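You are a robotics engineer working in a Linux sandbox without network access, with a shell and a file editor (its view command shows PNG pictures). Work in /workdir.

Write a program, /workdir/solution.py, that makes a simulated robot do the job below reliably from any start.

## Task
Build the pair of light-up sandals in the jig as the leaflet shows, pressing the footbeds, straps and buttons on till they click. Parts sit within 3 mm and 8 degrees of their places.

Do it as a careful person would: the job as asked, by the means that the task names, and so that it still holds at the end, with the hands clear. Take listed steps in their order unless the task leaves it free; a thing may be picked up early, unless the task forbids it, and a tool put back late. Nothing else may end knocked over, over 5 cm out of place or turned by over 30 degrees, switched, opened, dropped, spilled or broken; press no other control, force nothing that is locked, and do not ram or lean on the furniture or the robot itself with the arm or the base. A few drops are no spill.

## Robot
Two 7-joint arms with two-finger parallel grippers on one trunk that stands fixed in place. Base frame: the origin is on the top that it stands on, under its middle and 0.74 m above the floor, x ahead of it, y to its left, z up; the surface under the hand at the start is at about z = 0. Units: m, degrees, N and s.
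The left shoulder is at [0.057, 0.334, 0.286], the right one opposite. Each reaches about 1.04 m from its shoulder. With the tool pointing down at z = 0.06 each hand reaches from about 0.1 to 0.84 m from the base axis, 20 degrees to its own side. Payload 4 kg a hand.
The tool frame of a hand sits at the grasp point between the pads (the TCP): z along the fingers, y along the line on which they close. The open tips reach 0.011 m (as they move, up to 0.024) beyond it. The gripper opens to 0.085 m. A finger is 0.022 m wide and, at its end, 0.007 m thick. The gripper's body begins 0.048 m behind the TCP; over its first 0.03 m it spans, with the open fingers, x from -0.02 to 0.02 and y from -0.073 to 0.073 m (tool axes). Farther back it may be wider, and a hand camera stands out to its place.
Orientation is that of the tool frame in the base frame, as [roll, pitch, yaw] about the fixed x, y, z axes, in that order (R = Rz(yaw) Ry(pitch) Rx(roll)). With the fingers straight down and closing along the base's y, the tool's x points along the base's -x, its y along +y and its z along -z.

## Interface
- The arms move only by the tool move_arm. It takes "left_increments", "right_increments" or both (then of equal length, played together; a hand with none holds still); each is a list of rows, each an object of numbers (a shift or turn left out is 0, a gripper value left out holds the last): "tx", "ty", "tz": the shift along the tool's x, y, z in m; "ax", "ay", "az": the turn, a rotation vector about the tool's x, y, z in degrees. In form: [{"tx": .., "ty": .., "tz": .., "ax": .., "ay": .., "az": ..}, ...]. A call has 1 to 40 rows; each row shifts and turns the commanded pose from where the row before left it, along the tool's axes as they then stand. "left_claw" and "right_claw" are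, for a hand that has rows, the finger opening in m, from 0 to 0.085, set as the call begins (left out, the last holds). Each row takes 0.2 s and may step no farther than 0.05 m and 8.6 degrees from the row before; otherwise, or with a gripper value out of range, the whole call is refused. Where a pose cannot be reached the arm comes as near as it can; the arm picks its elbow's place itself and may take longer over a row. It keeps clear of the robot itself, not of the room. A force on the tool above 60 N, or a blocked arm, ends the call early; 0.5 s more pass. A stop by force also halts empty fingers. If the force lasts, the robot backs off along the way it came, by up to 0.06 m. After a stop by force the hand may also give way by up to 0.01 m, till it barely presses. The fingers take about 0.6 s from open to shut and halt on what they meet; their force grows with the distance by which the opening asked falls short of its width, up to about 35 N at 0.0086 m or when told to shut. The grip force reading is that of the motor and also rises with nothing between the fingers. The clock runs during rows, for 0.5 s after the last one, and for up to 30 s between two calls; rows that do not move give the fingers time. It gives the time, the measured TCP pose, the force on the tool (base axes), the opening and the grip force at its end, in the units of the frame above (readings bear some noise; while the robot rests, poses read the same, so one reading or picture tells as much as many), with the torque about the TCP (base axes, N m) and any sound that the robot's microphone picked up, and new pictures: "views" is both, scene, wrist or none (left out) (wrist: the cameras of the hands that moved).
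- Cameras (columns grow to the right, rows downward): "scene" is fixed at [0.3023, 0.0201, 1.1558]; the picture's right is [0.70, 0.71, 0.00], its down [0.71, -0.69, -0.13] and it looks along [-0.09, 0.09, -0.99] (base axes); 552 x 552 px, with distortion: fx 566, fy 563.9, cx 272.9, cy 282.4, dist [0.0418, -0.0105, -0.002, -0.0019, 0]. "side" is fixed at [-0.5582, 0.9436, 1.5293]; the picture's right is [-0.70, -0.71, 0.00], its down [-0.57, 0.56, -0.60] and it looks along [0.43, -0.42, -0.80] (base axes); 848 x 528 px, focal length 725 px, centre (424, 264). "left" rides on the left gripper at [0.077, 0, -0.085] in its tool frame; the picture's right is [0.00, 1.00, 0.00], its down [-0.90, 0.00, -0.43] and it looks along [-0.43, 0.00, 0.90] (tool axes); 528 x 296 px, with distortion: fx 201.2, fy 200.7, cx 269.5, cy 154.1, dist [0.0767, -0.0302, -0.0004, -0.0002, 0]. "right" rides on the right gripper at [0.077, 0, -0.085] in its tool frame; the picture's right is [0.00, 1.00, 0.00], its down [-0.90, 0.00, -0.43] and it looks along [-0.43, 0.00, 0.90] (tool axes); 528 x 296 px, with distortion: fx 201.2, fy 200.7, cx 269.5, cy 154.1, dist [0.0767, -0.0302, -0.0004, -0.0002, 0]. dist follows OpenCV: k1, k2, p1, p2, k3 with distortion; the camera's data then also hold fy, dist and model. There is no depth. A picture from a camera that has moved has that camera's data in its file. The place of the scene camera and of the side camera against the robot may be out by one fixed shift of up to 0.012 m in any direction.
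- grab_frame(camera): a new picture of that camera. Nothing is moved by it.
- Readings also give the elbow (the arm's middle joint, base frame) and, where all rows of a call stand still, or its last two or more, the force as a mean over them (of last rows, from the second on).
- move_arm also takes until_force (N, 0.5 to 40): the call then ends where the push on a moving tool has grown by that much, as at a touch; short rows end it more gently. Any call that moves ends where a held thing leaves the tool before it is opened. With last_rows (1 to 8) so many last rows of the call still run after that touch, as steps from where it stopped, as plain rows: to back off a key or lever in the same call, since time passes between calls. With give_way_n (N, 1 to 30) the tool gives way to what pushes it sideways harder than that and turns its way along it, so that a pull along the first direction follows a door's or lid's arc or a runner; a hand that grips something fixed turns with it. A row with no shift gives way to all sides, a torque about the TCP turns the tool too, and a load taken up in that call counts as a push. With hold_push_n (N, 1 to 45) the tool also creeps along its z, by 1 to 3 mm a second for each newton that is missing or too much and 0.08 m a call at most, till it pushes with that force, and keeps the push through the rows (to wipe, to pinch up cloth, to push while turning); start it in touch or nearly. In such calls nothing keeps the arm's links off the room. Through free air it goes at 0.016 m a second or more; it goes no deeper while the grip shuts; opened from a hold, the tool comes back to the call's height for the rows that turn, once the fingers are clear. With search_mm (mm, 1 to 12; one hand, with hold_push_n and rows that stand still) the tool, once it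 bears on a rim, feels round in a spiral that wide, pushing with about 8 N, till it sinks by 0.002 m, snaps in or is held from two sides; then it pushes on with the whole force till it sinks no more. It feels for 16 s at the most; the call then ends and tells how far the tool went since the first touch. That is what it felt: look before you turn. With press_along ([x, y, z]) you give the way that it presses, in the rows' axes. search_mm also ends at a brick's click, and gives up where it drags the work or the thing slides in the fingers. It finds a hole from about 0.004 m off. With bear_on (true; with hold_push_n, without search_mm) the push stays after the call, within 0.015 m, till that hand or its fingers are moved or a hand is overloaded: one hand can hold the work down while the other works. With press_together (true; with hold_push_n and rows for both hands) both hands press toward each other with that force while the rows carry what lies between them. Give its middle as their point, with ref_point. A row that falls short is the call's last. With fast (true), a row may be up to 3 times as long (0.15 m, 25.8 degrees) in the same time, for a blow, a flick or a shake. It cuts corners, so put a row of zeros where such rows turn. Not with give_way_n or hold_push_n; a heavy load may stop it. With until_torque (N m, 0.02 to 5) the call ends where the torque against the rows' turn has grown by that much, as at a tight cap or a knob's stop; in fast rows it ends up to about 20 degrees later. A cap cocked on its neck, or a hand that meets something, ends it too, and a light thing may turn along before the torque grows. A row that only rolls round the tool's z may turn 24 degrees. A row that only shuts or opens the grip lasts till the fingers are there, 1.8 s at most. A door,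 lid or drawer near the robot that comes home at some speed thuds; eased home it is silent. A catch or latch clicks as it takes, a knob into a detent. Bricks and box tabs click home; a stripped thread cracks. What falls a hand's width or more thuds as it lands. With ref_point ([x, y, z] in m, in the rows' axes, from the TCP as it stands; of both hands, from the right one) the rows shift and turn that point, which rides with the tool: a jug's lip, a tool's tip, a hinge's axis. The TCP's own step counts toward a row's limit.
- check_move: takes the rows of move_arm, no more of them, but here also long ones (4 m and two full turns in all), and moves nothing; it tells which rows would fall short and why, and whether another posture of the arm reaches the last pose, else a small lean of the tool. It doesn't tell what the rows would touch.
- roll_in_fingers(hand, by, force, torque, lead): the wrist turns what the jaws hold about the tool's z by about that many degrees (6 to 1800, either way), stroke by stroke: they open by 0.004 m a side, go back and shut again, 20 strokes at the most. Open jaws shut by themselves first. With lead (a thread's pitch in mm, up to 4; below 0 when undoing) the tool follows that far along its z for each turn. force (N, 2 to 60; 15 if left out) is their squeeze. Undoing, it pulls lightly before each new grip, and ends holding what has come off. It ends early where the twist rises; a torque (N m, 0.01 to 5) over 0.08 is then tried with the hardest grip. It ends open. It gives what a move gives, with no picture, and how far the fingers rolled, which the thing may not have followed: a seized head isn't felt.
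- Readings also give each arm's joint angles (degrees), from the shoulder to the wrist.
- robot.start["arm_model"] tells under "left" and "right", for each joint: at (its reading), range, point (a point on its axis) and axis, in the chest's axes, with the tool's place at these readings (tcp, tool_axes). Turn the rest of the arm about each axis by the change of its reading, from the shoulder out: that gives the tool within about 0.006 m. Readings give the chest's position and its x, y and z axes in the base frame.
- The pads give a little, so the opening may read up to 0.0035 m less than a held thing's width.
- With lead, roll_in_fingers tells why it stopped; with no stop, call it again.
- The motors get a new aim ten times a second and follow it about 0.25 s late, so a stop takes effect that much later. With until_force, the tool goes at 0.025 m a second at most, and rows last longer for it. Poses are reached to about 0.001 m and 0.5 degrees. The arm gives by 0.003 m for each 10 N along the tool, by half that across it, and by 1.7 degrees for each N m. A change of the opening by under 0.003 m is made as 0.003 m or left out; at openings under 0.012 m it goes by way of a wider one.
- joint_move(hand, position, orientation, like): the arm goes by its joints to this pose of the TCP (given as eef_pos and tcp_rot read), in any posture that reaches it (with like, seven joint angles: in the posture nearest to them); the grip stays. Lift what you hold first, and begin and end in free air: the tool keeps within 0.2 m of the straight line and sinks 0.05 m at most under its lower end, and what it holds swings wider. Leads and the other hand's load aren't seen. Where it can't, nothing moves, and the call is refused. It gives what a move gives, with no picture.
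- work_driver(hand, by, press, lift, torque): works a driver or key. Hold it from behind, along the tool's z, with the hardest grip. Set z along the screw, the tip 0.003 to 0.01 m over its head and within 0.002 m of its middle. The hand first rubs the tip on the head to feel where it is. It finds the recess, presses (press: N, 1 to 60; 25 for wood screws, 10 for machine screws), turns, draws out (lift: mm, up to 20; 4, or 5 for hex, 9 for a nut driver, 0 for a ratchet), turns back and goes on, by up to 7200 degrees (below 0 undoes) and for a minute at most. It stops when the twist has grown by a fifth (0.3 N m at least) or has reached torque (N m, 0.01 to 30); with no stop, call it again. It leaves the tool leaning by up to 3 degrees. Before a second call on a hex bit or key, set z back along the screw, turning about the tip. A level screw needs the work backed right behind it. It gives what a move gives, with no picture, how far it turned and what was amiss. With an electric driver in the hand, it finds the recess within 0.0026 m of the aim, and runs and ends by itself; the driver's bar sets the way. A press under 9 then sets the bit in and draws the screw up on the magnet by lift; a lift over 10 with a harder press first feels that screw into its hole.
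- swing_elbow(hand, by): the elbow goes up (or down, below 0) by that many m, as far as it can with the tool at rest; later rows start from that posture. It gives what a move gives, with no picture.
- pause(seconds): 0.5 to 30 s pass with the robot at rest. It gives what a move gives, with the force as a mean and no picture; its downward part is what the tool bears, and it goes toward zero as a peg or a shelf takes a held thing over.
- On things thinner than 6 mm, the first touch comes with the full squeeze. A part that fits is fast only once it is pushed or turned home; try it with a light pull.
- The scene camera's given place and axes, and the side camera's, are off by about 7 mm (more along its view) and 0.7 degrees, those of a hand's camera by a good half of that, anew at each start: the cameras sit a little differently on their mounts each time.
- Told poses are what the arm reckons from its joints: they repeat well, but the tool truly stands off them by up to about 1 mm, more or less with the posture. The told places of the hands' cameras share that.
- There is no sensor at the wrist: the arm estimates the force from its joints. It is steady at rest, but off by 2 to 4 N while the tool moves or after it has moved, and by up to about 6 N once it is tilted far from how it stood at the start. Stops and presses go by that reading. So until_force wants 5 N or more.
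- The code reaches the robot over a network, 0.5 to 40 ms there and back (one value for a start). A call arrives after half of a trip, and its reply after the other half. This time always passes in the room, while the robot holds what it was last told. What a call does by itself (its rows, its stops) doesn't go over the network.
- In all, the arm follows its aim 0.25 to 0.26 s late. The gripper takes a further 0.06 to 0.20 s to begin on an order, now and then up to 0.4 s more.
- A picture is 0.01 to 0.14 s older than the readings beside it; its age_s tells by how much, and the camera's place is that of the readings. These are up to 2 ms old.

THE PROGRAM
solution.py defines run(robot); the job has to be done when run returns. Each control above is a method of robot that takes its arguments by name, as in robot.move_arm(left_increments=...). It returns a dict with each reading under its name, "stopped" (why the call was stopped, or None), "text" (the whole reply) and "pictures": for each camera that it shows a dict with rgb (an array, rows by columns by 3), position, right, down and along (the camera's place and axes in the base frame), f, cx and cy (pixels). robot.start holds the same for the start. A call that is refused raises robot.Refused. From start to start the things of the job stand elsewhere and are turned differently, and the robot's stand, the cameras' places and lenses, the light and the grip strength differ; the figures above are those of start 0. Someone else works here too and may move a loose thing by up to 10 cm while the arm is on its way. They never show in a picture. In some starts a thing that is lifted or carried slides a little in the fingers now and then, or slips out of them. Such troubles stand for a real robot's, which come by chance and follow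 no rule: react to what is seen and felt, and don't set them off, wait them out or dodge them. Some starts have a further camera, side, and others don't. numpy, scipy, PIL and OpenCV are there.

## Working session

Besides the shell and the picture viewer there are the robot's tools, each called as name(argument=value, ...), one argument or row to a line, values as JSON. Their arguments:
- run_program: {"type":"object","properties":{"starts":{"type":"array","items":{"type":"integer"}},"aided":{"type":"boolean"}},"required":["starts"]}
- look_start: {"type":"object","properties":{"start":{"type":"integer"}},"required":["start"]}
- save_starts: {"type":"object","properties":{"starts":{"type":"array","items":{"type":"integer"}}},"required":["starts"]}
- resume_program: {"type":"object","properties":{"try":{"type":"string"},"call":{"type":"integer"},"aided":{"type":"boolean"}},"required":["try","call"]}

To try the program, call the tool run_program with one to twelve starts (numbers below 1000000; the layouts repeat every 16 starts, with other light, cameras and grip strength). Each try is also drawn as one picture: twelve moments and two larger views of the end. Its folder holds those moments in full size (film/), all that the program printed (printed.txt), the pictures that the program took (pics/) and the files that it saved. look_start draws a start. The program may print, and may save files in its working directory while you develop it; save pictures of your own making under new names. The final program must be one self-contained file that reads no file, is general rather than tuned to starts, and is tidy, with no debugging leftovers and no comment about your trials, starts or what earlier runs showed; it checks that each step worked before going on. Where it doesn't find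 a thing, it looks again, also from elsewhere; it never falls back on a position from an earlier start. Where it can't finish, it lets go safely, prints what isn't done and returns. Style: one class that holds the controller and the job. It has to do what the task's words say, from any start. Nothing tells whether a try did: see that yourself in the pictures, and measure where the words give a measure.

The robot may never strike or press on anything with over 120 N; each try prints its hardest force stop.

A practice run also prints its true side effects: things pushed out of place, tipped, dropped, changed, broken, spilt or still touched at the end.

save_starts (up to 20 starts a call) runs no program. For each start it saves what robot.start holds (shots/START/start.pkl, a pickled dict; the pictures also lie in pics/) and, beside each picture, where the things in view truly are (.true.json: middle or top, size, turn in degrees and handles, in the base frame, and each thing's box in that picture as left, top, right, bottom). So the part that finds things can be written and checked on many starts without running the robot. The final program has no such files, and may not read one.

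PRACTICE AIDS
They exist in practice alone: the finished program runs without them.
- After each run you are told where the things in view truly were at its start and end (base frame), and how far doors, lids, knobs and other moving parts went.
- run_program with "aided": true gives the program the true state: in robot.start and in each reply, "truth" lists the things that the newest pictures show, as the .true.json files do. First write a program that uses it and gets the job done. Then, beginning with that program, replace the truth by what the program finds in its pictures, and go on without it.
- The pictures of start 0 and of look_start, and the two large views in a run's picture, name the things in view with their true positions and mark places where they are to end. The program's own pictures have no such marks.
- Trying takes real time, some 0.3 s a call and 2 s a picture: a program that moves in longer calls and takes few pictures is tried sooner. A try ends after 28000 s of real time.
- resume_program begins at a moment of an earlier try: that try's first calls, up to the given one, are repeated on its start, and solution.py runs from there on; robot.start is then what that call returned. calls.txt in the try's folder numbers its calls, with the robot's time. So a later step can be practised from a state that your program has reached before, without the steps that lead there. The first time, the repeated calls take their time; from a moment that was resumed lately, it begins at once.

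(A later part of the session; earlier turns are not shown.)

```bash
cd /workdir; cat src/3_motion.py
```

```text
    # ------------------------------------------------------------ kinematics

    def read_arm(self, hand):
        model = self.robot.start["arm_model"][hand]
        chest = np.array(self.robot.start["chest position"])
        arm = dict(at=np.radians(model["at"]), range=np.radians(model["range"]), point=model["point"] + chest,
                   axis=unit(np.array(model["axis"])), tool=frame(model["tcp"] + chest, self.tool(hand)[:3, :3]))
        joints, axes, tool = (v[0] for v in self.chain(arm, np.zeros((1, 7))))
        return dict(arm, upright=tool[:3, :3], sign=np.sign([axes[i, 2 - i % 2] for i in range(7)]),
                    shoulder=np.array([*joints[0, :2], joints[1, 2]]),
                    links=np.diff([*joints[[1, 3, 5], 2], tool[2, 3]]))

    @staticmethod
    def chain(arm, q):
        """Places and axes of the joints, and the tool's pose, for many postures."""
        moved, points, axes = np.tile(np.eye(4), (len(q), 1, 1)), [], []
        for i, (point, axis) in enumerate(zip(arm["point"], arm["axis"])):
            points.append(moved[:, :3, :3] @ point + moved[:, :3, 3])
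            axes.append(moved[:, :3, :3] @ axis)
            moved[:, :3, :3] = moved[:, :3, :3] @ turn(axis, np.degrees(q[:, i] - arm["at"][i]))
            moved[:, :3, 3] = points[-1] - moved[:, :3, :3] @ point
        return np.stack(points, 1), np.stack(axes, 1), moved @ arm["tool"]

    def postures(self, hand, tools, swivel, branch):
        """Joint angles for many tool poses, each with its elbow swivel and shoulder branch, and which exist."""
        def zyz(m, sign):
            return (np.arctan2(sign * m[:, 1, 2], sign * m[:, 0, 2]), sign * np.arccos(np.clip(m[:, 2, 2], -1, 1)),
                    np.arctan2(sign * m[:, 2, 1], -sign * m[:, 2, 0]))

        arm = self.arms[hand]
        upper, fore, wrist = arm["links"]
        span = tools[:, :3, 3] - wrist * tools[:, :3, 2] - arm["shoulder"]
        for _ in range(3):
            out, far = unit(span), np.clip(length(span), 0.15, upper + fore - 0.004)[:, None]
            ahead = (upper ** 2 - fore ** 2 + far ** 2) / (2 * far)
            above = unit(Z - out[:, 2:] * out)
            side = np.cos(swivel)[:, None] * above + np.sin(swivel)[:, None] * np.cross(out, above)
            first = (ahead * out + np.sqrt(upper ** 2 - ahead ** 2) * side) / upper
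            second = (far * out - upper * first) / fore
            hinge = unit(np.cross(first, second))
            frames = [np.stack([np.cross(hinge, link), hinge, link], 2) for link in (first, second)]
            hand_turn = frames[1].transpose(0, 2, 1) @ tools[:, :3, :3] @ arm["upright"].T
            q = arm["sign"] * np.stack([*zyz(frames[0], branch), np.arccos(np.clip((first * second).sum(1), -1, 1)),
                                        *zyz(hand_turn, 1)], 1)
            miss = (tools - self.chain(arm, q)[2])[:, :3, 3]
            span = span + miss
        return q, length(miss) < 0.003

    @staticmethod
    def nimbleness(q):
        """Roughly how many radians these postures are from one in which the arm loses a direction of motion."""
        shoulder, wrist = np.sin(q[..., 1]), np.sin(q[..., 5])
        return np.minimum.reduce([np.hypot(shoulder, 0.4 * np.cos(q[..., 2])), np.hypot(shoulder, wrist),
                                  np.hypot(wrist, 0.4 * np.cos(q[..., 4]))])

    # ------------------------------------------------------------ clearance

    def balls(self, hand, q, opening):
        """The arm as balls: 6 on the upper arm, 5 on the forearm, then the hand with its camera and load."""
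        joints, _, tools = self.chain(self.arms[hand], q)
        share = np.linspace(0, 1, 6)[:, None]
        upper = joints[:, 1:2] * (1 - share) + joints[:, 3:4] * share
        fore = joints[:, 3:4] * (1 - share[1:]) + joints[:, 5:6] * share[1:]
        half, tip = opening / 2, tip_reach(opening)
        body = [(0, 0, -0.25, 0.042), (0, 0, -0.2, 0.044), (0, 0, -0.15, 0.044), (0, 0, -0.1, 0.04),
                (0.082, 0, -0.096, 0.022), (0.055, 0, -0.115, 0.02), (-0.04, 0, -0.125, 0.028)]
        for side in (-1, 1):
            body += [(0.05, side * 0.022, -0.165, 0.028), (0, side * 0.05, -0.062, 0.024),
                     (0, side * (half + 0.012), tip - 0.045, 0.017), (0, side * (half + 0.002), tip - 0.011, 0.011)]
        if self.held and self.held["hand"] == hand:
            dots = self.held["kind"]["model"]["dots"]
            body += [(*dot, 0.002) for dot in carry(self.held["grip"], dots[::len(dots) // 16 + 1])]
        body = np.array(body)
        hand_balls = body[:, :3] @ tools[:, :3, :3].transpose(0, 2, 1) + tools[:, None, :3, 3]
        radii = np.r_[0.06, 0.05, 0.047, 0.047, 0.05, 0.062, 0.046, 0.044, 0.04, 0.04, 0.052, body[:, 3]]
        return np.concatenate([upper, fore, hand_balls], 1), radii

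    def room_gap(self, points, columns=SIDES):
        """Distance from the walls, the leaflet, the boxes behind it, the camera pole and the arms' columns."""
        across, ahead, z = np.moveaxis(carry(inv(self.jig), points), -1, 0)
        leaflet = np.maximum.reduce([0.9 * (0.2 - ahead) + 0.44 * z, abs(across) - 0.25, z - 0.3])
        gaps = [0.615 - across, 0.48 - ahead, leaflet, np.maximum(0.31 - ahead, z - 0.13),
                segment_distance(points, -0.05 * Z, 0.04 * Z) - 0.05,
                segment_distance(points, (-0.06, 0, 0.09), (0.05, 0, 0.09)) - 0.033,
                segment_distance(points, (0.016, 0, 0.1), (-0.2, 0, 0.9)) - 0.022]
        shoulders = [self.arms[hand]["shoulder"] for hand in columns]
        return np.minimum.reduce(gaps + [segment_distance(points, top * [1, 1, 0], top) - 0.048 for top in shoulders])

    def clearance(self, hand, q, opening, floor):
        """Least distance of each posture from the room, a level floor, itself and the other arm at rest."""
        centres, radii = self.balls(hand, q, opening)
        other = self.other(hand)
        gaps = np.c_[self.room_gap(centres[:, :9], [other]), self.room_gap(centres[:, 9:])]
        others, other_radii = self.resting[other]
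        gaps = np.minimum.reduce([gaps, centres[..., 2] - floor,
                                  (length(centres[:, :, None] - others[0]) - other_radii).min(2)])
        own = length(centres[:, 10:, None] - centres[:, None, :3]) - radii[:3]
        gaps[:, 10:] = np.minimum(gaps[:, 10:], own.min(2))
        return (gaps - radii)[:, 1:].min(1)

    def rank(self, hand, paths, opening, floor=-0.05):
        """For each path of tool poses: its cost, infinite if the arm can't follow it, and the posture to begin in."""
        paths = np.array(paths)
        swivels = np.radians([0, -12, 12, -26, 26, -42, 42, -60, 60])
        index, swivel, branch = (v.ravel() for v in np.meshgrid(np.arange(len(paths)), swivels, [1, -1]))
        cost, first, limits = 1.5 * swivel ** 2, None, self.arms[hand]["range"]
        costs, starts = np.full(len(paths), np.inf), np.zeros((len(paths), 7))
        for step in range(paths.shape[1]):
            q, keep = self.postures(hand, paths[index, step], swivel, branch)
            first = q if first is None else first
            slack = np.degrees(np.minimum(q - limits[:, 0], limits[:, 1] - q))
            keep &= (slack.min(1) > 2) & (slack[:, ::2].min(1) > 8) & (abs(q - first).max(1) < 1.2)
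            keep &= self.nimbleness(q) > 0.12
            gap = np.zeros(len(q))
            if keep.any():
                gap[keep] = self.clearance(hand, q[keep], opening, floor)
            keep &= gap > 0.006
            if not keep.any():
                return costs, starts
            cost = cost + 0.5 * (np.exp(-gap.clip(0) / 0.015) + np.exp(-slack.min(1).clip(0) / 5)
                                 + 3 * np.exp(-self.nimbleness(q) / 0.12))
            index, swivel, branch, first, cost = (v[keep] for v in (index, swivel, branch, first, cost))
        cost = cost + 0.05 * abs(first - self.joints(hand)).sum(1)
        order = np.argsort(-cost)
        costs[index[order]], starts[index[order]] = cost[order], first[order]
        return costs, starts

    def route(self, hand, goal, direct):
        """Postures that lead to the goal by straight joint moves through free air, or None."""
        arm, start, opening = self.arms[hand], self.joints(hand), self.opening(hand)
        ends = self.clearance(hand, np.array([start, goal]), opening, TRAVEL_FLOOR - 0.02)

        def free(a, b):
            q = np.linspace(a, b, int(abs(b - a).max() / 0.05) + 3)
            places, need = self.chain(arm, q)[2][:, :3, 3], np.full(len(q), 0.02)
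            if (segment_distance(places, places[0], places[-1] + 1e-6).max() > 0.16
                    or places[:, 2].min() < places[[0, -1], 2].min() - 0.035):
                return False
            for end, gap in zip((start, goal), ends):
                need = np.minimum(need, gap - 0.004 + 0.02 * abs(q - end)[:, :6].max(1))
            return (self.clearance(hand, q, opening, TRAVEL_FLOOR - 0.02) >= need).all()

        if direct and free(start, goal):
            return [goal]
        spread = np.array([0.5, 0.35, 0.4, 0.35, 0.3, 0.3, 0.6])
        heads, tails = [], []
        for attempt in range(800):
            via = start + self.random.uniform() * (goal - start)
            via = np.clip(via + self.random.normal(0, spread) * min(0.15 + attempt / 100, 1.5),
                          arm["range"][:, 0] + 0.1, arm["range"][:, 1] - 0.1)
            if (self.nimbleness(via) < 0.25 or self.chain(arm, via[None])[2][0, 2, 2] > -0.5
                    or self.clearance(hand, via[None], opening, TRAVEL_FLOOR)[0] < 0.02):
                continue
            head, tail = free(start, via), free(via, goal)
            if head and tail:
                return [via, goal]
            if attempt > 40 and (head or tail):
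                for far in (tails if head else heads)[-6:]:
                    if free(via, far):
                        return [via, far, goal] if head else [far, via, goal]
                (heads if head else tails).append(via)
        return None

    # ------------------------------------------------------------ moving

    @staticmethod
    def other(hand):
        return SIDES[1 - SIDES.index(hand)]

    def tool(self, hand):
        rot = Rotation.from_euler("xyz", self.reading[hand + "_tcp_rot"], degrees=True).as_matrix()
        return frame(self.reading[hand + "_eef_pos"], rot)

    def joints(self, hand):
        return np.radians(self.reading[hand + "_joint angles"])

    def opening(self, hand):
        return min(max(self.reading[hand + "_gripper_width"], 0.0), OPEN)

    def note(self, *words):
        print(f"[{self.reading['time']:.0f} s]", *words)

    def arrive(self, hand, pose):
        """Take in the end of a move to this pose; gives the reason if it was stopped, raises if the load is gone."""
        self.aim[hand] = self.tool(hand) if self.reading["stopped"] else pose
        if self.held and self.reading[self.held["hand"] + "_finger_force"] < 1.5:
            self.held = None
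            self.lose(self.tool(hand)[:3, 3])
            raise RuntimeError("it slipped out of the fingers")
        return self.reading["stopped"]

    def travel(self, hand, tool, posture):
        """Go through free air to a tool pose in the given posture; tells whether the arm got there."""
        if self.active not in (None, hand):
            self.park(self.active)
        self.active = hand
        for attempt in range(3):
            way = self.route(hand, posture, direct=attempt == 0)
            if way is None:
                break
            try:
                for q, pose in zip(way, [*self.chain(self.arms[hand], np.array(way))[2][:-1], tool]):
                    self.reading = self.robot.joint_move(
                        hand=hand, position=pose[:3, 3].tolist(), like=np.degrees(q).tolist(),
                        orientation=Rotation.from_matrix(pose[:3, :3]).as_euler("xyz", degrees=True).tolist())
                    if self.arrive(hand, pose):
                        raise RuntimeError("the arm was stopped on its way: " + self.reading["stopped"])
                return True
            except self.robot.Refused:
                continue
        return False

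    def reach(self, hands, paths, extra=0.0, floor=-0.05):
        """Travel to the start of the cheapest path that one of the hands can follow; gives hand and path or None."""
        options = []
        for hand, more in zip(hands, np.broadcast_to(extra, (len(hands), len(paths)))):
            costs, starts = self.rank(hand, paths, self.opening(hand), floor)
            costs = costs + more + 0.4 * (hand != self.active)
            options += [(costs[i], hand, i, starts[i]) for i in np.flatnonzero(np.isfinite(costs))]
        for _, hand, index, posture in sorted(options, key=lambda option: option[0])[:5]:
            if self.travel(hand, paths[index][0], posture):
                return hand, index
        return None

    def park(self, hand):
        """Hold the hand high in front of its own column, out of the other arm's way."""
        outward = 1 if hand == "left" else 0
        base = self.arms[hand]["shoulder"] * [1, 1, 0]
        spots = [[frame(base + turn(Z, bearing) @ [0.27, 0, height], down(bearing))]
                 for height in (0.6, 0.45) for bearing in (25 * outward, 0, -20, 20)]
        self.reach([hand], spots, extra=np.arange(len(spots)))
        self.resting[hand] = self.balls(hand, self.joints(hand)[None], OPEN)
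        self.active = None

    def play(self, hand, poses, claw=None, **how):
        """Take the commanded pose through these poses, one row each; gives the reason if the call was stopped."""
        rows = []
        for last, pose in zip([self.aim[hand], *poses], poses):
            step = twist(inv(last) @ pose)
            rows.append(dict(zip(("tx", "ty", "tz", "ax", "ay", "az"), [*step[:3], *np.degrees(step[3:])])))
        how[hand + "_increments"] = [{key: float(value) for key, value in row.items()} for row in rows]
        if claw is not None:
            how[hand + "_claw"] = float(np.clip(claw, 0, OPEN))
        self.reading = self.robot.move_arm(**how)
        return self.arrive(hand, poses[-1])

    def move(self, hand, goal=None, step=0.02, rest=0, **how):
        """Take the commanded pose to the goal along a straight line, then stand still for `rest` rows."""
        start = self.aim[hand]
        way = np.zeros(6) if goal is None else twist(inv(start) @ goal)
        count = min(math.ceil(max(length(way[:3]) / step, length(way[3:]) / 0.1, 1)), 40 - rest)
        poses = [start @ nudge(way * (k + 1) / count) for k in range(count)]
        return self.play(hand, poses + poses[-1:] * rest, **how)

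    def lag(self, hand):
        """How far the tool is held up above its commanded pose."""
        return (self.tool(hand) - self.aim[hand])[2, 3]

    def sink(self, hand, goal):
        """Go down to the goal in small steps, steering by the readings; tells whether nothing held the tool up."""
        height = (self.aim[hand] - goal)[2, 3]
        count = max(round(height / 0.0016), 1)
        for _ in range(count):
            miss = twist(inv(self.tool(hand)) @ goal) * [1, 1, 0, 0, 0, 1]
            self.move(hand, raised(self.aim[hand] @ nudge(0.6 * miss.clip(-0.005, 0.005)), -height / count))
            if self.lag(hand) > 0.0019:
                return False
        return True
```

```bash
cd /workdir; cat src/4_vision.py src/5_find.py
```

```text
    # ------------------------------------------------------------ pictures

    @staticmethod
    def told_camera(picture):
        axes = np.array([picture[key] for key in ("right", "down", "along")], float).T
        return frame(picture["position"], Rotation.from_matrix(axes).as_matrix())

    def as_view(self, name, picture):
        rgb = picture["rgb"].astype(np.float32)
        flat = rgb[:int(len(rgb) * 0.6):3, ::3].reshape(-1, 3)
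        grey = flat[(np.ptp(flat, axis=1) < 0.25 * flat.max(1)) & (flat.min(1) > 50) & (flat.max(1) < 235)]
        cast = np.median(grey / grey.mean(1, keepdims=True), axis=0) if len(grey) > 500 else np.ones(3)
        view = dict(name=name, rgb=(rgb / cast).astype(np.float32), hiders=[], camera=self.told_camera(picture),
                    focal=np.array([picture["f"], picture.get("fy", picture["f"])]),
                    centre=np.array([picture["cx"], picture["cy"]]), dist=np.array(picture.get("dist", [0.0] * 5)))
        if name in SIDES:
            tool = self.tool(name)
            view.update(tool=tool, camera=tool @ self.mount[name], hiders=[(finger_shape(self.opening(name)), tool)])
            if self.held and self.held["hand"] == name:
                view["hiders"].append((self.held["model"], tool @ self.held["grip"]))
        return view

    def look(self, camera):
        return self.as_view(camera, self.robot.grab_frame(camera=camera)["pictures"][camera])

    @staticmethod
    def pixels(view, points):
        """Picture coordinates of points given in the camera's frame."""
        x, y = np.moveaxis(points[..., :2] / np.maximum(points[..., 2:], 1e-3), -1, 0)
        k1, k2, p1, p2, _ = view["dist"]
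        r2 = np.minimum(x * x + y * y, 2.5)
        gain = 1 + k1 * r2 + k2 * r2 ** 2
        u = x * gain + 2 * p1 * x * y + p2 * (r2 + 2 * x * x)
        v = y * gain + p1 * (r2 + 2 * y * y) + 2 * p2 * x * y
        return np.stack([u, v], -1) * view["focal"] + view["centre"]

    def project(self, view, points):
        return self.pixels(view, carry(inv(view["camera"]), points))

    def on_level(self, view, spot, z):
        """The point at height z that this spot of the picture shows."""
        ray = np.array([0.0, 0.0, 1.0])
        for _ in range(8):
            ray[:2] += (spot - self.pixels(view, ray)) / view["focal"]
        ray, eye = view["camera"][:3, :3] @ ray, view["camera"][:3, 3]
        return eye + ray * (z - eye[2]) / min(ray[2], -0.05)

    @staticmethod
    def likeness(rgb, paint):
        """From 0 to 1: how well each colour fits the paint."""
        hue, span, least = PAINTS[paint]
        hsv = cv2.cvtColor(rgb.reshape(-1, 1, 3), cv2.COLOR_RGB2HSV).reshape(rgb.shape)
        saturation = hsv[..., 1] * hsv[..., 2] / (hsv[..., 2] + 15)
        return (np.clip(0.5 + (span - abs(wrap(hsv[..., 0] - hue))) / 6, 0, 1)
                * np.clip(0.5 + (saturation - least) / 0.25, 0, 1))

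    @staticmethod
    def facing(quads):
        normal = np.cross(quads[:, 2] - quads[:, 0], quads[:, 3] - quads[:, 1])
        return (normal * quads.mean(1)).sum(1) < -1e-14

    def draw(self, view, things, window=None, zoom=1):
        """Label picture of (model, pose) pairs; window is (left, top, width, height)."""
        left, top, width, height = window or (0, 0, *view["rgb"].shape[1::-1])
        canvas = np.zeros((height * zoom, width * zoom), np.uint8)
        quads = np.concatenate([carry(inv(view["camera"]) @ pose, model["quads"]) for model, pose in things])
        labels = np.concatenate([model["labels"] for model, _ in things])
        shown = np.flatnonzero(self.facing(quads) & (quads[..., 2].min(1) > 0.005))
        corners = (self.pixels(view, quads).clip(-3000, 3000) - [left - 0.5, top - 0.5]) * zoom - 0.5
        corners = np.round(corners * 16).astype(np.int32)
        for i in shown[np.argsort(-length(quads[shown].mean(1)))]:
            cv2.fillConvexPoly(canvas, corners[i], int(labels[i]), shift=4)
        return canvas

    # ------------------------------------------------------------ fitting models to edges

    @staticmethod
    def first_hit(quads, labels, rays):
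        """Label and depth of the nearest face along each ray; all in the camera's frame, rays at unit depth."""
        corners = np.concatenate([quads[:, [0, 1, 2]], quads[:, [0, 2, 3]]])
        solid = abs(np.linalg.det(corners)) > 1e-13
        if not solid.any():
            return np.zeros(len(rays), int), np.full(len(rays), np.inf)
        inverse = inv(corners[solid]).astype(np.float32)
        a, b, c = (rays.astype(np.float32) @ inverse[:, :, k].T for k in range(3))
        nearness = (a + b + c) * ((a >= 0) & (b >= 0) & (c >= 0))
        nearest, most = nearness.argmax(1), nearness.max(1)
        return np.where(most > 0, np.tile(labels, 2)[solid][nearest], 0), 1 / np.maximum(most, 1e-6)

    def outline(self, view, model, pose, others):
        """Points on the edges that the model shows, their directions, and the labels on their two sides.

        The poses of the model and of the others, which may hide it, are in the camera's frame."""
        quads, labels = carry(pose, model["quads"]), model["labels"]
        front = self.facing(quads)
        drawn = (front & (labels != HIDDEN))[:, None] & (~front[model["twins"]]
                                                         | (labels[model["twins"]] < labels[:, None]))
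        lines = np.stack([model["quads"], np.roll(model["quads"], -1, 1)], 2)[drawn]
        lines, solid_count = np.concatenate([lines, model["rims"]]), len(lines)
        ends = carry(pose, lines)
        spans = length(np.diff(self.pixels(view, ends), axis=1)[:, 0]) * (ends[..., 2].min(1) > 0.02)
        marks = np.r_[0, np.cumsum(np.minimum(spans, 400))]
        stations = np.arange(0.7, marks[-1], max(1.5, marks[-1] / 450))
        which = np.searchsorted(marks, stations) - 1
        share = ((stations - marks[which]) / np.diff(marks)[which])[:, None]
        points = lines[which, 0] * (1 - share) + lines[which, 1] * share
        along = unit(lines[which, 1] - lines[which, 0])
        seen, ahead = carry(pose, points), carry(pose, points + 1e-4 * along)
        rays = seen / seen[:, 2:]
        across = np.cross(unit(ahead / ahead[:, 2:] - rays), Z) / view["focal"][0]
        quads, labels = [quads[front]], [labels[front]]
        for other, other_pose in others:
            faces = carry(other_pose, other["quads"])
            quads.append(faces[self.facing(faces)])
            labels.append(np.full(len(quads[-1]), HIDDEN))
        probes = np.concatenate([rays + k * across for k in (0.03, -0.03, 1.6, -1.6)])
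        hit, depth = (v.reshape(4, -1) for v in self.first_hit(np.concatenate(quads), np.concatenate(labels), probes))
        is_rim, covered = which >= solid_count, depth < seen[:, 2] - 0.0007
        keep = ~covered[:2].any(0) & ~(covered & (hit == HIDDEN)).any(0)
        hit[hit == HIDDEN] = 0
        keep &= np.where(is_rim, ~covered.any(0), (hit[0] != hit[1]) & (hit[0] == hit[2]) & (hit[1] == hit[3]))
        at = self.pixels(view, seen)
        keep &= ((at > 3) & (at < np.array(view["rgb"].shape[1::-1]) - 4)).all(1)
        sides = np.where(is_rim, [[LABELS.index("dark")], [0]], hit[:2]).T
        return points[keep], along[keep], sides[keep]

    def match(self, view, model, pose, others, radius):
        """Find the model's edges in the picture, at most radius pixels from where this pose puts them."""
        points, along, sides = self.outline(view, model, pose, others)
        at = self.pixels(view, carry(pose, points))
        tangent = unit(self.pixels(view, carry(pose, points + 1e-4 * along)) - at)
        normal = np.c_[-tangent[:, 1], tangent[:, 0]]
        if not len(points):
            return points, at, normal, 0
        steps = np.arange(-radius - 2, radius + 2.1, 0.5)
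        spots = (at[:, None] + steps[:, None] * normal[:, None]).astype(np.float32)
        profile = sum(cv2.remap(view["rgb"], spots + np.float32(k * tangent[:, None]), None, cv2.INTER_CUBIC,
                                borderMode=cv2.BORDER_REPLICATE) for k in (-0.7, 0, 0.7)).clip(0) / 3
        grey = profile.mean(2)
        shade, tint = np.log(grey + 12), profile - grey[..., None]
        sharpness, chroma = abs(grey[:, 2:] - grey[:, :-2]), length(tint[:, 2:] - tint[:, :-2])
        strength = np.zeros_like(grey[:, 4:-4])
        for code in set(sides.ravel()) - {0}:
            for side, sign in ((0, 1), (1, -1)):
                rows = sides[:, side] == code
                if LABELS[code] not in PAINTS:
                    rows &= sides.max(1) < HIDDEN
                    rise = shade[rows, 5:-3] - shade[rows, 3:-5]
                    strength[rows] = rise * sign * (5 if LABELS[code] == "dark" else -5)
                elif rows.any():
                    fit = self.likeness(profile[rows], LABELS[code])
                    step = np.clip(sign * (fit[:, 1:-7] - fit[:, 7:-1]), 0, 1)
                    strength[rows] = np.maximum(strength[rows], step * chroma[rows, 3:-3] / 25)
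                    sharpness[rows] = chroma[rows]
        peaks = np.where(sharpness[:, 3:-3] >= np.maximum(sharpness[:, 2:-4], sharpness[:, 4:-2]), strength, 0)
        best = (np.sqrt(peaks.clip(0)) * np.exp(-0.5 * (steps[4:-4] / radius) ** 2)).argmax(1)
        rows = np.arange(len(best))
        before, peak, after = (sharpness[rows, best + k] for k in (2, 3, 4))
        offset = steps[best + 4] + 0.25 * (after - before) / np.maximum(2 * peak - before - after, 1e-6)
        found = peaks[rows, best] > 0.25
        return points[found], (at + offset[:, None] * normal)[found], normal[found], len(points)

    def adjust(self, scene, sigma, radii):
        """Parameters at which the scene's edges meet those in the pictures, and the share of its edges that do.

        scene(parameters) lists (view, camera, model, pose, others); sigma is how far each parameter may stray."""
        delta = np.zeros(len(sigma))
        for radius in radii:
            matches = [self.match(view, model, inv(camera) @ pose, [(m, inv(camera) @ p) for m, p in others], radius)
                       for view, camera, model, pose, others in scene(delta)]
            count = sum(len(points) for points, *_ in matches)
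            if count < 6:
                return delta, 0.0

            def misses(d):
                return np.concatenate([
                    ((self.pixels(view, carry(inv(camera) @ pose, points)) - at) * normal).sum(1)
                    for (view, camera, _, pose, _), (points, at, normal, _) in zip(scene(d), matches)])

            now, change = misses(delta), np.zeros(len(sigma))
            slopes = np.stack([(misses(delta + 1e-5 * axis) - now) / 1e-5 for axis in np.eye(len(sigma))], 1)
            for scale in (0.6, 0.4, 0.25, 0.18, 0.18, 0.18):
                weight = 500 * len(matches) / max(count, 40) / (1 + ((now + slopes @ change) / (scale * radius)) ** 2)
                change = -np.linalg.solve((slopes.T * weight) @ slopes + np.diag(sigma ** -2),
                                          (slopes.T * weight) @ now + delta / sigma ** 2)
            delta = delta + change
        return delta, (abs(misses(delta)) < 0.7).sum() / sum(expected for *_, expected in matches)

    def fit(self, view, model, pose, spread, radii=(5, 3, 2), pivot=None, others=()):
        """Pose at which the model meets the picture, and how well it does.

        spread is how far it may shift (mm) and turn (degrees), along and about the axes of the pivot."""
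        pivot = frame(pose[:3, 3]) if pivot is None else pivot
        rest, others = inv(pivot) @ pose, [*others, *(hider for hider in view["hiders"] if hider[0] is not model)]
        sigma = np.r_[np.array(spread[:3]) / 1000, np.radians(spread[3:])] + 1e-7
        delta, quality = self.adjust(lambda d: [(view, view["camera"], model, pivot @ nudge(d) @ rest, others)],
                                     sigma, radii)
        return pivot @ nudge(delta) @ rest, quality

    # ------------------------------------------------------------ finding the jig

    def spot_jig(self, view):
        """The jig's rough pose in this picture and its score: a dark plate with two light nests."""
        cell = 0.004
        xs, ys = np.arange(-0.1, 0.65, cell), np.arange(-0.6, 0.6, cell)
        grid = np.stack([*np.meshgrid(xs, ys), np.full((len(ys), len(xs)), JIG_TOP / 1000)], -1)
        rgb = cv2.remap(view["rgb"], self.project(view, grid).astype(np.float32), None, cv2.INTER_LINEAR)
        grey = rgb.max(2)
        seen = grey > 0
        if seen.mean() < 0.05:
            return 0.0, None
        dark = np.clip(3.6 - 5 * grey / np.median(grey[seen]), -1, 1) * seen
        best = 0.0, None
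        for yaw in range(-102, -77, 3):
            def area(outline):
                corners = level(outline, 0) @ turn(Z, yaw).T / (1000 * cell) + 50
                return cv2.fillPoly(np.zeros((101, 101), np.float32), [np.int32(np.round(corners[:, :2]))], 1)

            plate, around = area(oblong(*np.multiply(JIG_HALF, 2))), area(oblong(*np.multiply(JIG_HALF, 2.3)))
            nests = sum(area(sole_outline(side) + [x, 0]) for side, x in NEST_X.items())
            pattern = sum(weight * mask / mask.sum() for weight, mask in
                          ((0.5, plate - nests), (-0.3, nests), (-0.2, around - plate)))
            score = cv2.filter2D(dark, -1, pattern, borderType=cv2.BORDER_CONSTANT)
            row, column = np.unravel_index(score.argmax(), score.shape)
            if score.max() > best[0]:
                best = float(score.max()), frame([xs[column], ys[row], 0], yaw=yaw)
        return best

    def vantage(self, hands, target, distance, bearing=None):
        """A picture of the target from a wrist camera that has a free sight of it, best along this bearing."""
        paths, costs = [], []
        for yaw in range(-180, 180, 30):
            for lean in (0, 15, -20):
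                tool = frame(rot=down(yaw, lean))
                sight = tool[:3, :3] @ turn(Y, -15) @ Z
                if (self.room_gap(target - np.outer(np.arange(0.03, distance, 0.02), sight)) > 0).all():
                    tool[:3, 3] = target - distance * sight - (tool @ CAMERA)[:3, 3]
                    paths.append([tool])
                    costs.append(abs(lean) / 60 + (0 if bearing is None else abs(wrap(yaw - bearing)) / 30))
        reached = paths and self.reach(hands, paths, np.array(costs), TRAVEL_FLOOR - 0.02)
        return self.look(reached[0]) if reached else None

    def find_jig(self):
        views = [self.as_view(name, picture) for name, picture in self.robot.start["pictures"].items()]
        for attempt in range(5):
            score, pose = best_of([self.spot_jig(view) for view in views])
            if score > 0.4:
                self.jig = pose
                return True
            self.jig = frame([0.22, 0, 0], yaw=-90) if pose is None else pose
            view = self.vantage(["left"], np.array([0.22, 0.15 * (-1) ** attempt, 0]), 0.45, 45 * attempt)
            views = [self.look("scene")] + [view] * (view is not None)
        return False

    def learn_mount(self, hand, views):
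        """How the hand's camera really sits and where the jig is, from the fingers and the jig in these views."""
        def fingers(mount):
            return [(view, view["tool"] @ mount, *view["hiders"][0], []) for view in views]

        def everything(mount, jig):
            return fingers(mount) + [(view, view["tool"] @ mount, self.jig_model, jig, view["hiders"]) for view in views]

        results = []
        for shift in 0.005 * np.vstack([np.zeros(3), np.eye(3), -np.eye(3), 2 * Z, -2 * Z]):
            guess = self.mount[hand] @ frame(shift)
            delta, quality = self.adjust(lambda d: fingers(guess @ nudge(d)), np.repeat([0.008, 0.002], 3), (12, 6, 3, 2))
            results.append((quality, guess @ nudge(delta)))
        mount, results = best_of(results)[1], []
        sigma = np.array([0.003] * 3 + [0.015] * 3 + [0.01, 0.01, 0.002, 1e-6, 1e-6, 0.1])
        for view in views:
            jig = self.spot_jig(dict(view, camera=view["tool"] @ mount))[1]
            jig = self.jig if jig is None else jig
            delta, quality = self.adjust(lambda d: everything(mount @ nudge(d[:6]), jig @ nudge(d[6:])), sigma,
                                         (8, 8, 5, 3, 2))
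            results.append((quality, mount @ nudge(delta[:6]), jig @ nudge(delta[6:])))
        return best_of(results)

    def calibrate(self, hand):
        views = []
        for bearings in ((0, 100, -100), (50, -50, 180)):
            views += filter(None, [self.vantage([hand], self.jig[:3, 3], 0.25, bearing) for bearing in bearings])
            quality, mount, jig = self.learn_mount(hand, views) if views else (0, None, None)
            if quality > (0.75 if len(views) < 4 else 0.5):
                self.mount[hand], self.jig = mount, jig
                for view in views:
                    self.take_stock(dict(view, camera=view["tool"] @ mount))
                return True
        return False

    # ------------------------------------------------------------ finding the parts

    @staticmethod
    def darkness(view, covered):
        """From 0 to 1: how much darker than the bench around it each grey spot is."""
        grey = view["rgb"].max(2)
        plain = (np.ptp(view["rgb"], axis=2) < 0.15 * grey + 8) & ~covered
        bench = np.float32(plain & (grey > 0.6 * np.median(grey[~covered])))
        around = cv2.blur(grey * bench, (61, 61)) / (cv2.blur(bench, (61, 61)) + 1e-3)
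        return np.clip(0.5 + 4 * (0.62 - grey / (around + 1)), 0, 1) * plain

    def patches(self, view, mask, covered):
        """The mask's patches that lie whole on the bench; those close together count as one."""
        count, ids, stats, middles = cv2.connectedComponentsWithStats(np.uint8(mask))
        edge = np.pad(covered[1:-1, 1:-1], 1, constant_values=True)
        eye, groups = view["camera"][:3, 3], []
        for i in sorted(range(1, count), key=lambda i: -stats[i, 4]):
            place = self.on_level(view, middles[i], 0.01)
            across, ahead, _ = carry(inv(self.jig), place)
            if stats[i, 4] > 3 and abs(across) < 0.65 and -0.38 < ahead < 0.35 and length(place - eye) < 0.55:
                near = [members for first, members in groups if length(first - place) < 0.016]
                near[0].append(i) if near else groups.append((place, [i]))
        for place, members in groups:
            patch = np.isin(ids, members)
            if not (patch & edge).any() and self.room_gap(np.linspace(place, eye, 20)).min() > -0.015:
                yield patch

    def lay_over(self, view, model, pose, seen, window, centred):
        """How well the model's colours cover those seen in the window; if centred, it is first shifted onto them."""
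        labels = self.draw(view, [(model, pose)], window, 2 if max(window[2:]) > 50 else 4)
        drawn = cv2.blur(cv2.resize(TINTS[labels], window[2:], interpolation=cv2.INTER_AREA), (3, 3))
        if length(drawn).sum() < 1:
            return 0.0, pose
        if centred:
            ours, theirs = (middle_of(length(image)) + window[:2] for image in (drawn, seen))
            drawn = cv2.warpAffine(drawn, np.c_[np.eye(2), theirs - ours], window[2:])
            z = carry(pose, model["dots"])[:, 2].mean()
            pose = frame(self.on_level(view, theirs, z) - self.on_level(view, ours, z)) @ pose
        return 1 - 1.5 * length(drawn - seen).sum() / (length(drawn) + length(seen)).sum(), pose

    def recognise(self, view, kinds, tint, patch):
        """(score, kind, pose) for each of these kinds that may be what makes the patch."""
        left, top, width, height = cv2.boundingRect(np.uint8(patch))
        pad = max(width, height) // 3 + 4
        window = (left - pad, top - pad, width + 2 * pad, height + 2 * pad)
        seen = np.float32(tint * cv2.dilate(np.uint8(patch), np.ones((3, 3)))[..., None])
        seen = cv2.blur(cv2.warpAffine(seen, np.c_[np.eye(2), -np.array(window[:2])], window[2:]), (2, 2))
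        for kind in kinds:
            model, turns, guesses = kind["model"], kind["period"] > 30, []
            place = self.on_level(view, middle_of(np.float32(patch)), model["dots"][:, 2].mean()) * [1, 1, 0]
            for yaw in range(0, kind["period"], 12) if turns else [0]:
                pose = frame(place, yaw=yaw) @ frame(-model["dots"].mean(0) * [1, 1, 0])
                size = np.ptp(self.project(view, carry(pose, model["dots"][::3])), axis=0)
                if (abs(size - [width, height]) < 0.3 * size.max() + 3).all():
                    guesses.append(self.lay_over(view, model, pose, seen, window, True))
            for overlap, pose in sorted(guesses, key=lambda guess: -guess[0])[:2]:
                if overlap > 0.15:
                    pose, quality = self.fit(view, model, pose, (5, 5, 0, 0, 0, 15 * turns), (4, 3, 2))
                    yield (2 * self.lay_over(view, model, pose, seen, window, False)[0] + quality) / 3, kind, pose

    def recognise_outsole(self, view, kinds, patch):
        """(score, kind, pose) for each outsole whose round pocket may be this patch."""
        place = self.on_level(view, middle_of(np.float32(patch)), 0.01) * [1, 1, 0]
        scale = view["focal"][0] / length(place - view["camera"][:3, 3])
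        if not 0.012 < math.sqrt(patch.sum()) / scale < 0.045:
            return
        spots = np.array([(x, y, BED_FLOOR) for y in (-20, -11, -2, -50, -62) for x in (-18, 0, 18)]) / 1000
        guesses = []
        for yaw in range(0, 360, 4):
            pose = frame(place, yaw=yaw) @ frame([0, -0.0415, 0])
            at = np.float32(self.project(view, carry(pose, spots))).reshape(-1, 3, 2)
            grey = cv2.remap(view["rgb"], at, None, cv2.INTER_LINEAR).min(2)
            guesses.append(((grey[:, ::2].min(1) - grey[:, 1]).mean() / (grey.mean() + 20), pose))
        contrast, pose = best_of(guesses)
        for kind in kinds if contrast > 0.3 else []:
            fitted, quality = self.fit(view, kind["model"], pose, (5, 5, 0, 0, 0, 8), (6, 4, 3, 2))
            yield quality, kind, fitted

    def silhouette(self, view, things, grow):
        return cv2.dilate(np.uint8(self.draw(view, things) > 0), np.ones((grow, grow))) > 0

    def detect(self, view):
        """The loose parts that this picture shows."""
        hue, saturation, value = np.moveaxis(cv2.cvtColor(view["rgb"], cv2.COLOR_RGB2HSV), 2, 0)
        saturation = saturation * value / (value + 15)
        tint = np.dstack([np.cos(np.radians(hue)), np.sin(np.radians(hue)), 0 * hue])
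        tint *= np.clip((saturation - 0.1) / 0.4, 0, 1)[..., None]
        covered, parts = self.silhouette(view, view["hiders"], 7), []
        known = covered | self.silhouette(view, [(self.jig_model["plate"], self.jig), *self.bodies(self.built())], 3)
        for family, (low, high, least, enough) in FAMILIES.items():
            kinds = [kind for kind in self.kinds.values() if kind["family"] == family]
            mask = ((hue - low) % 360 < (high - low) % 360) & (saturation > least) & (covered | ~known)
            if family == "dark":
                things = self.bodies([part for part in parts + self.loose if part["kind"]["family"] != family])
                dark = self.darkness(view, known | self.silhouette(view, things + view["hiders"], 3))
                mask, tint = dark > 0.5, dark[..., None] * Z
            for patch in self.patches(view, mask, covered):
                results = list(self.recognise_outsole(view, kinds, patch) if family == "brown"
                               else self.recognise(view, kinds, tint, patch))
                if results and best_of(results)[0] > enough:
                    score, kind, pose = best_of(results)
                    worth = score - length((pose - view["camera"])[:3, 3]) - 0.5 * (family == "dark")
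                    parts.append(dict(kind=kind, pose=pose, worth=worth))
        return parts

    # ------------------------------------------------------------ keeping stock

    @staticmethod
    def bodies(parts):
        return [(part["kind"]["model"], part["pose"]) for part in parts]

    def built(self):
        return [part for sandal in self.sandals.values() for part in sandal.values()]

    @staticmethod
    def overlap(a, b):
        """Whether the middle of one part lies on the other."""
        return any(cv2.pointPolygonTest(p["kind"]["hull"], (inv(p["pose"]) @ q["pose"])[:2, 3].tolist(), True) > -0.008
                   for p, q in ((a, b), (b, a)))

    def take_stock(self, view):
        """Merge what this picture shows into the list of loose parts, and mark that piece of bench as seen."""
        for part in self.detect(view):
            if all(part["worth"] > old["worth"] - 0.1 for old in self.loose if self.overlap(old, part)):
                self.loose = [old for old in self.loose if not self.overlap(old, part)] + [part]
        cells, eye = carry(self.jig, self.cells), view["camera"][:3, 3]
        free = ~self.silhouette(view, view["hiders"] + self.bodies(self.built()), 25)
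        free = np.pad(np.float32(free[15:-15, 15:-15]), 15)
        shown = cv2.remap(free, np.float32(self.project(view, cells))[None], None, cv2.INTER_NEAREST)[0]
        shown *= self.room_gap(np.linspace(cells + 0.01 * Z, eye, 12)).min(0) > 0
        self.unseen *= 1 - 0.9 * shown * np.clip((0.5 - length(cells - eye)) / 0.2, 0, 1)

    def forget(self, part):
        self.loose = [other for other in self.loose if other is not part]

    def lose(self, place):
        """The part being worked on is somewhere around this place."""
        self.last_place = place * [1, 1, 0]
        self.unseen += np.exp(-(length(carry(self.jig, self.cells) - self.last_place) / 0.15) ** 2)

    def search(self):
        """Look at the piece of bench that is least known, the nearer to the part's last place the better."""
        cells = carry(self.jig, self.cells)
        self.unseen *= (self.room_gap(cells) > 0) & (abs(self.cells[:, :2]) > np.array(JIG_HALF) / 1000).any(1)
        near = np.exp(-(length(cells[:, None] - cells) / 0.09) ** 2)
        best = (near @ self.unseen * (self.unseen > 0) * np.exp(-length(cells - self.last_place) / 0.5)).argmax()
        self.unseen *= 1 - 0.5 * near[best]
        view = self.vantage(SIDES, cells[best], 0.29, self.random.uniform(-180, 180))
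        if view is not None:
            self.take_stock(view)

    def find(self, kind, count):
        """Of the `count` loose parts of this kind, the one nearest to the last place; None if there is none."""
        for _ in range(30):
            parts = sorted((part for part in self.loose if part["kind"] is kind), key=lambda part: -part["worth"])
            if len(parts) >= count:
                break
            self.search()
        return min(parts[:count], key=lambda part: length(part["pose"][:3, 3] - self.last_place), default=None)
```

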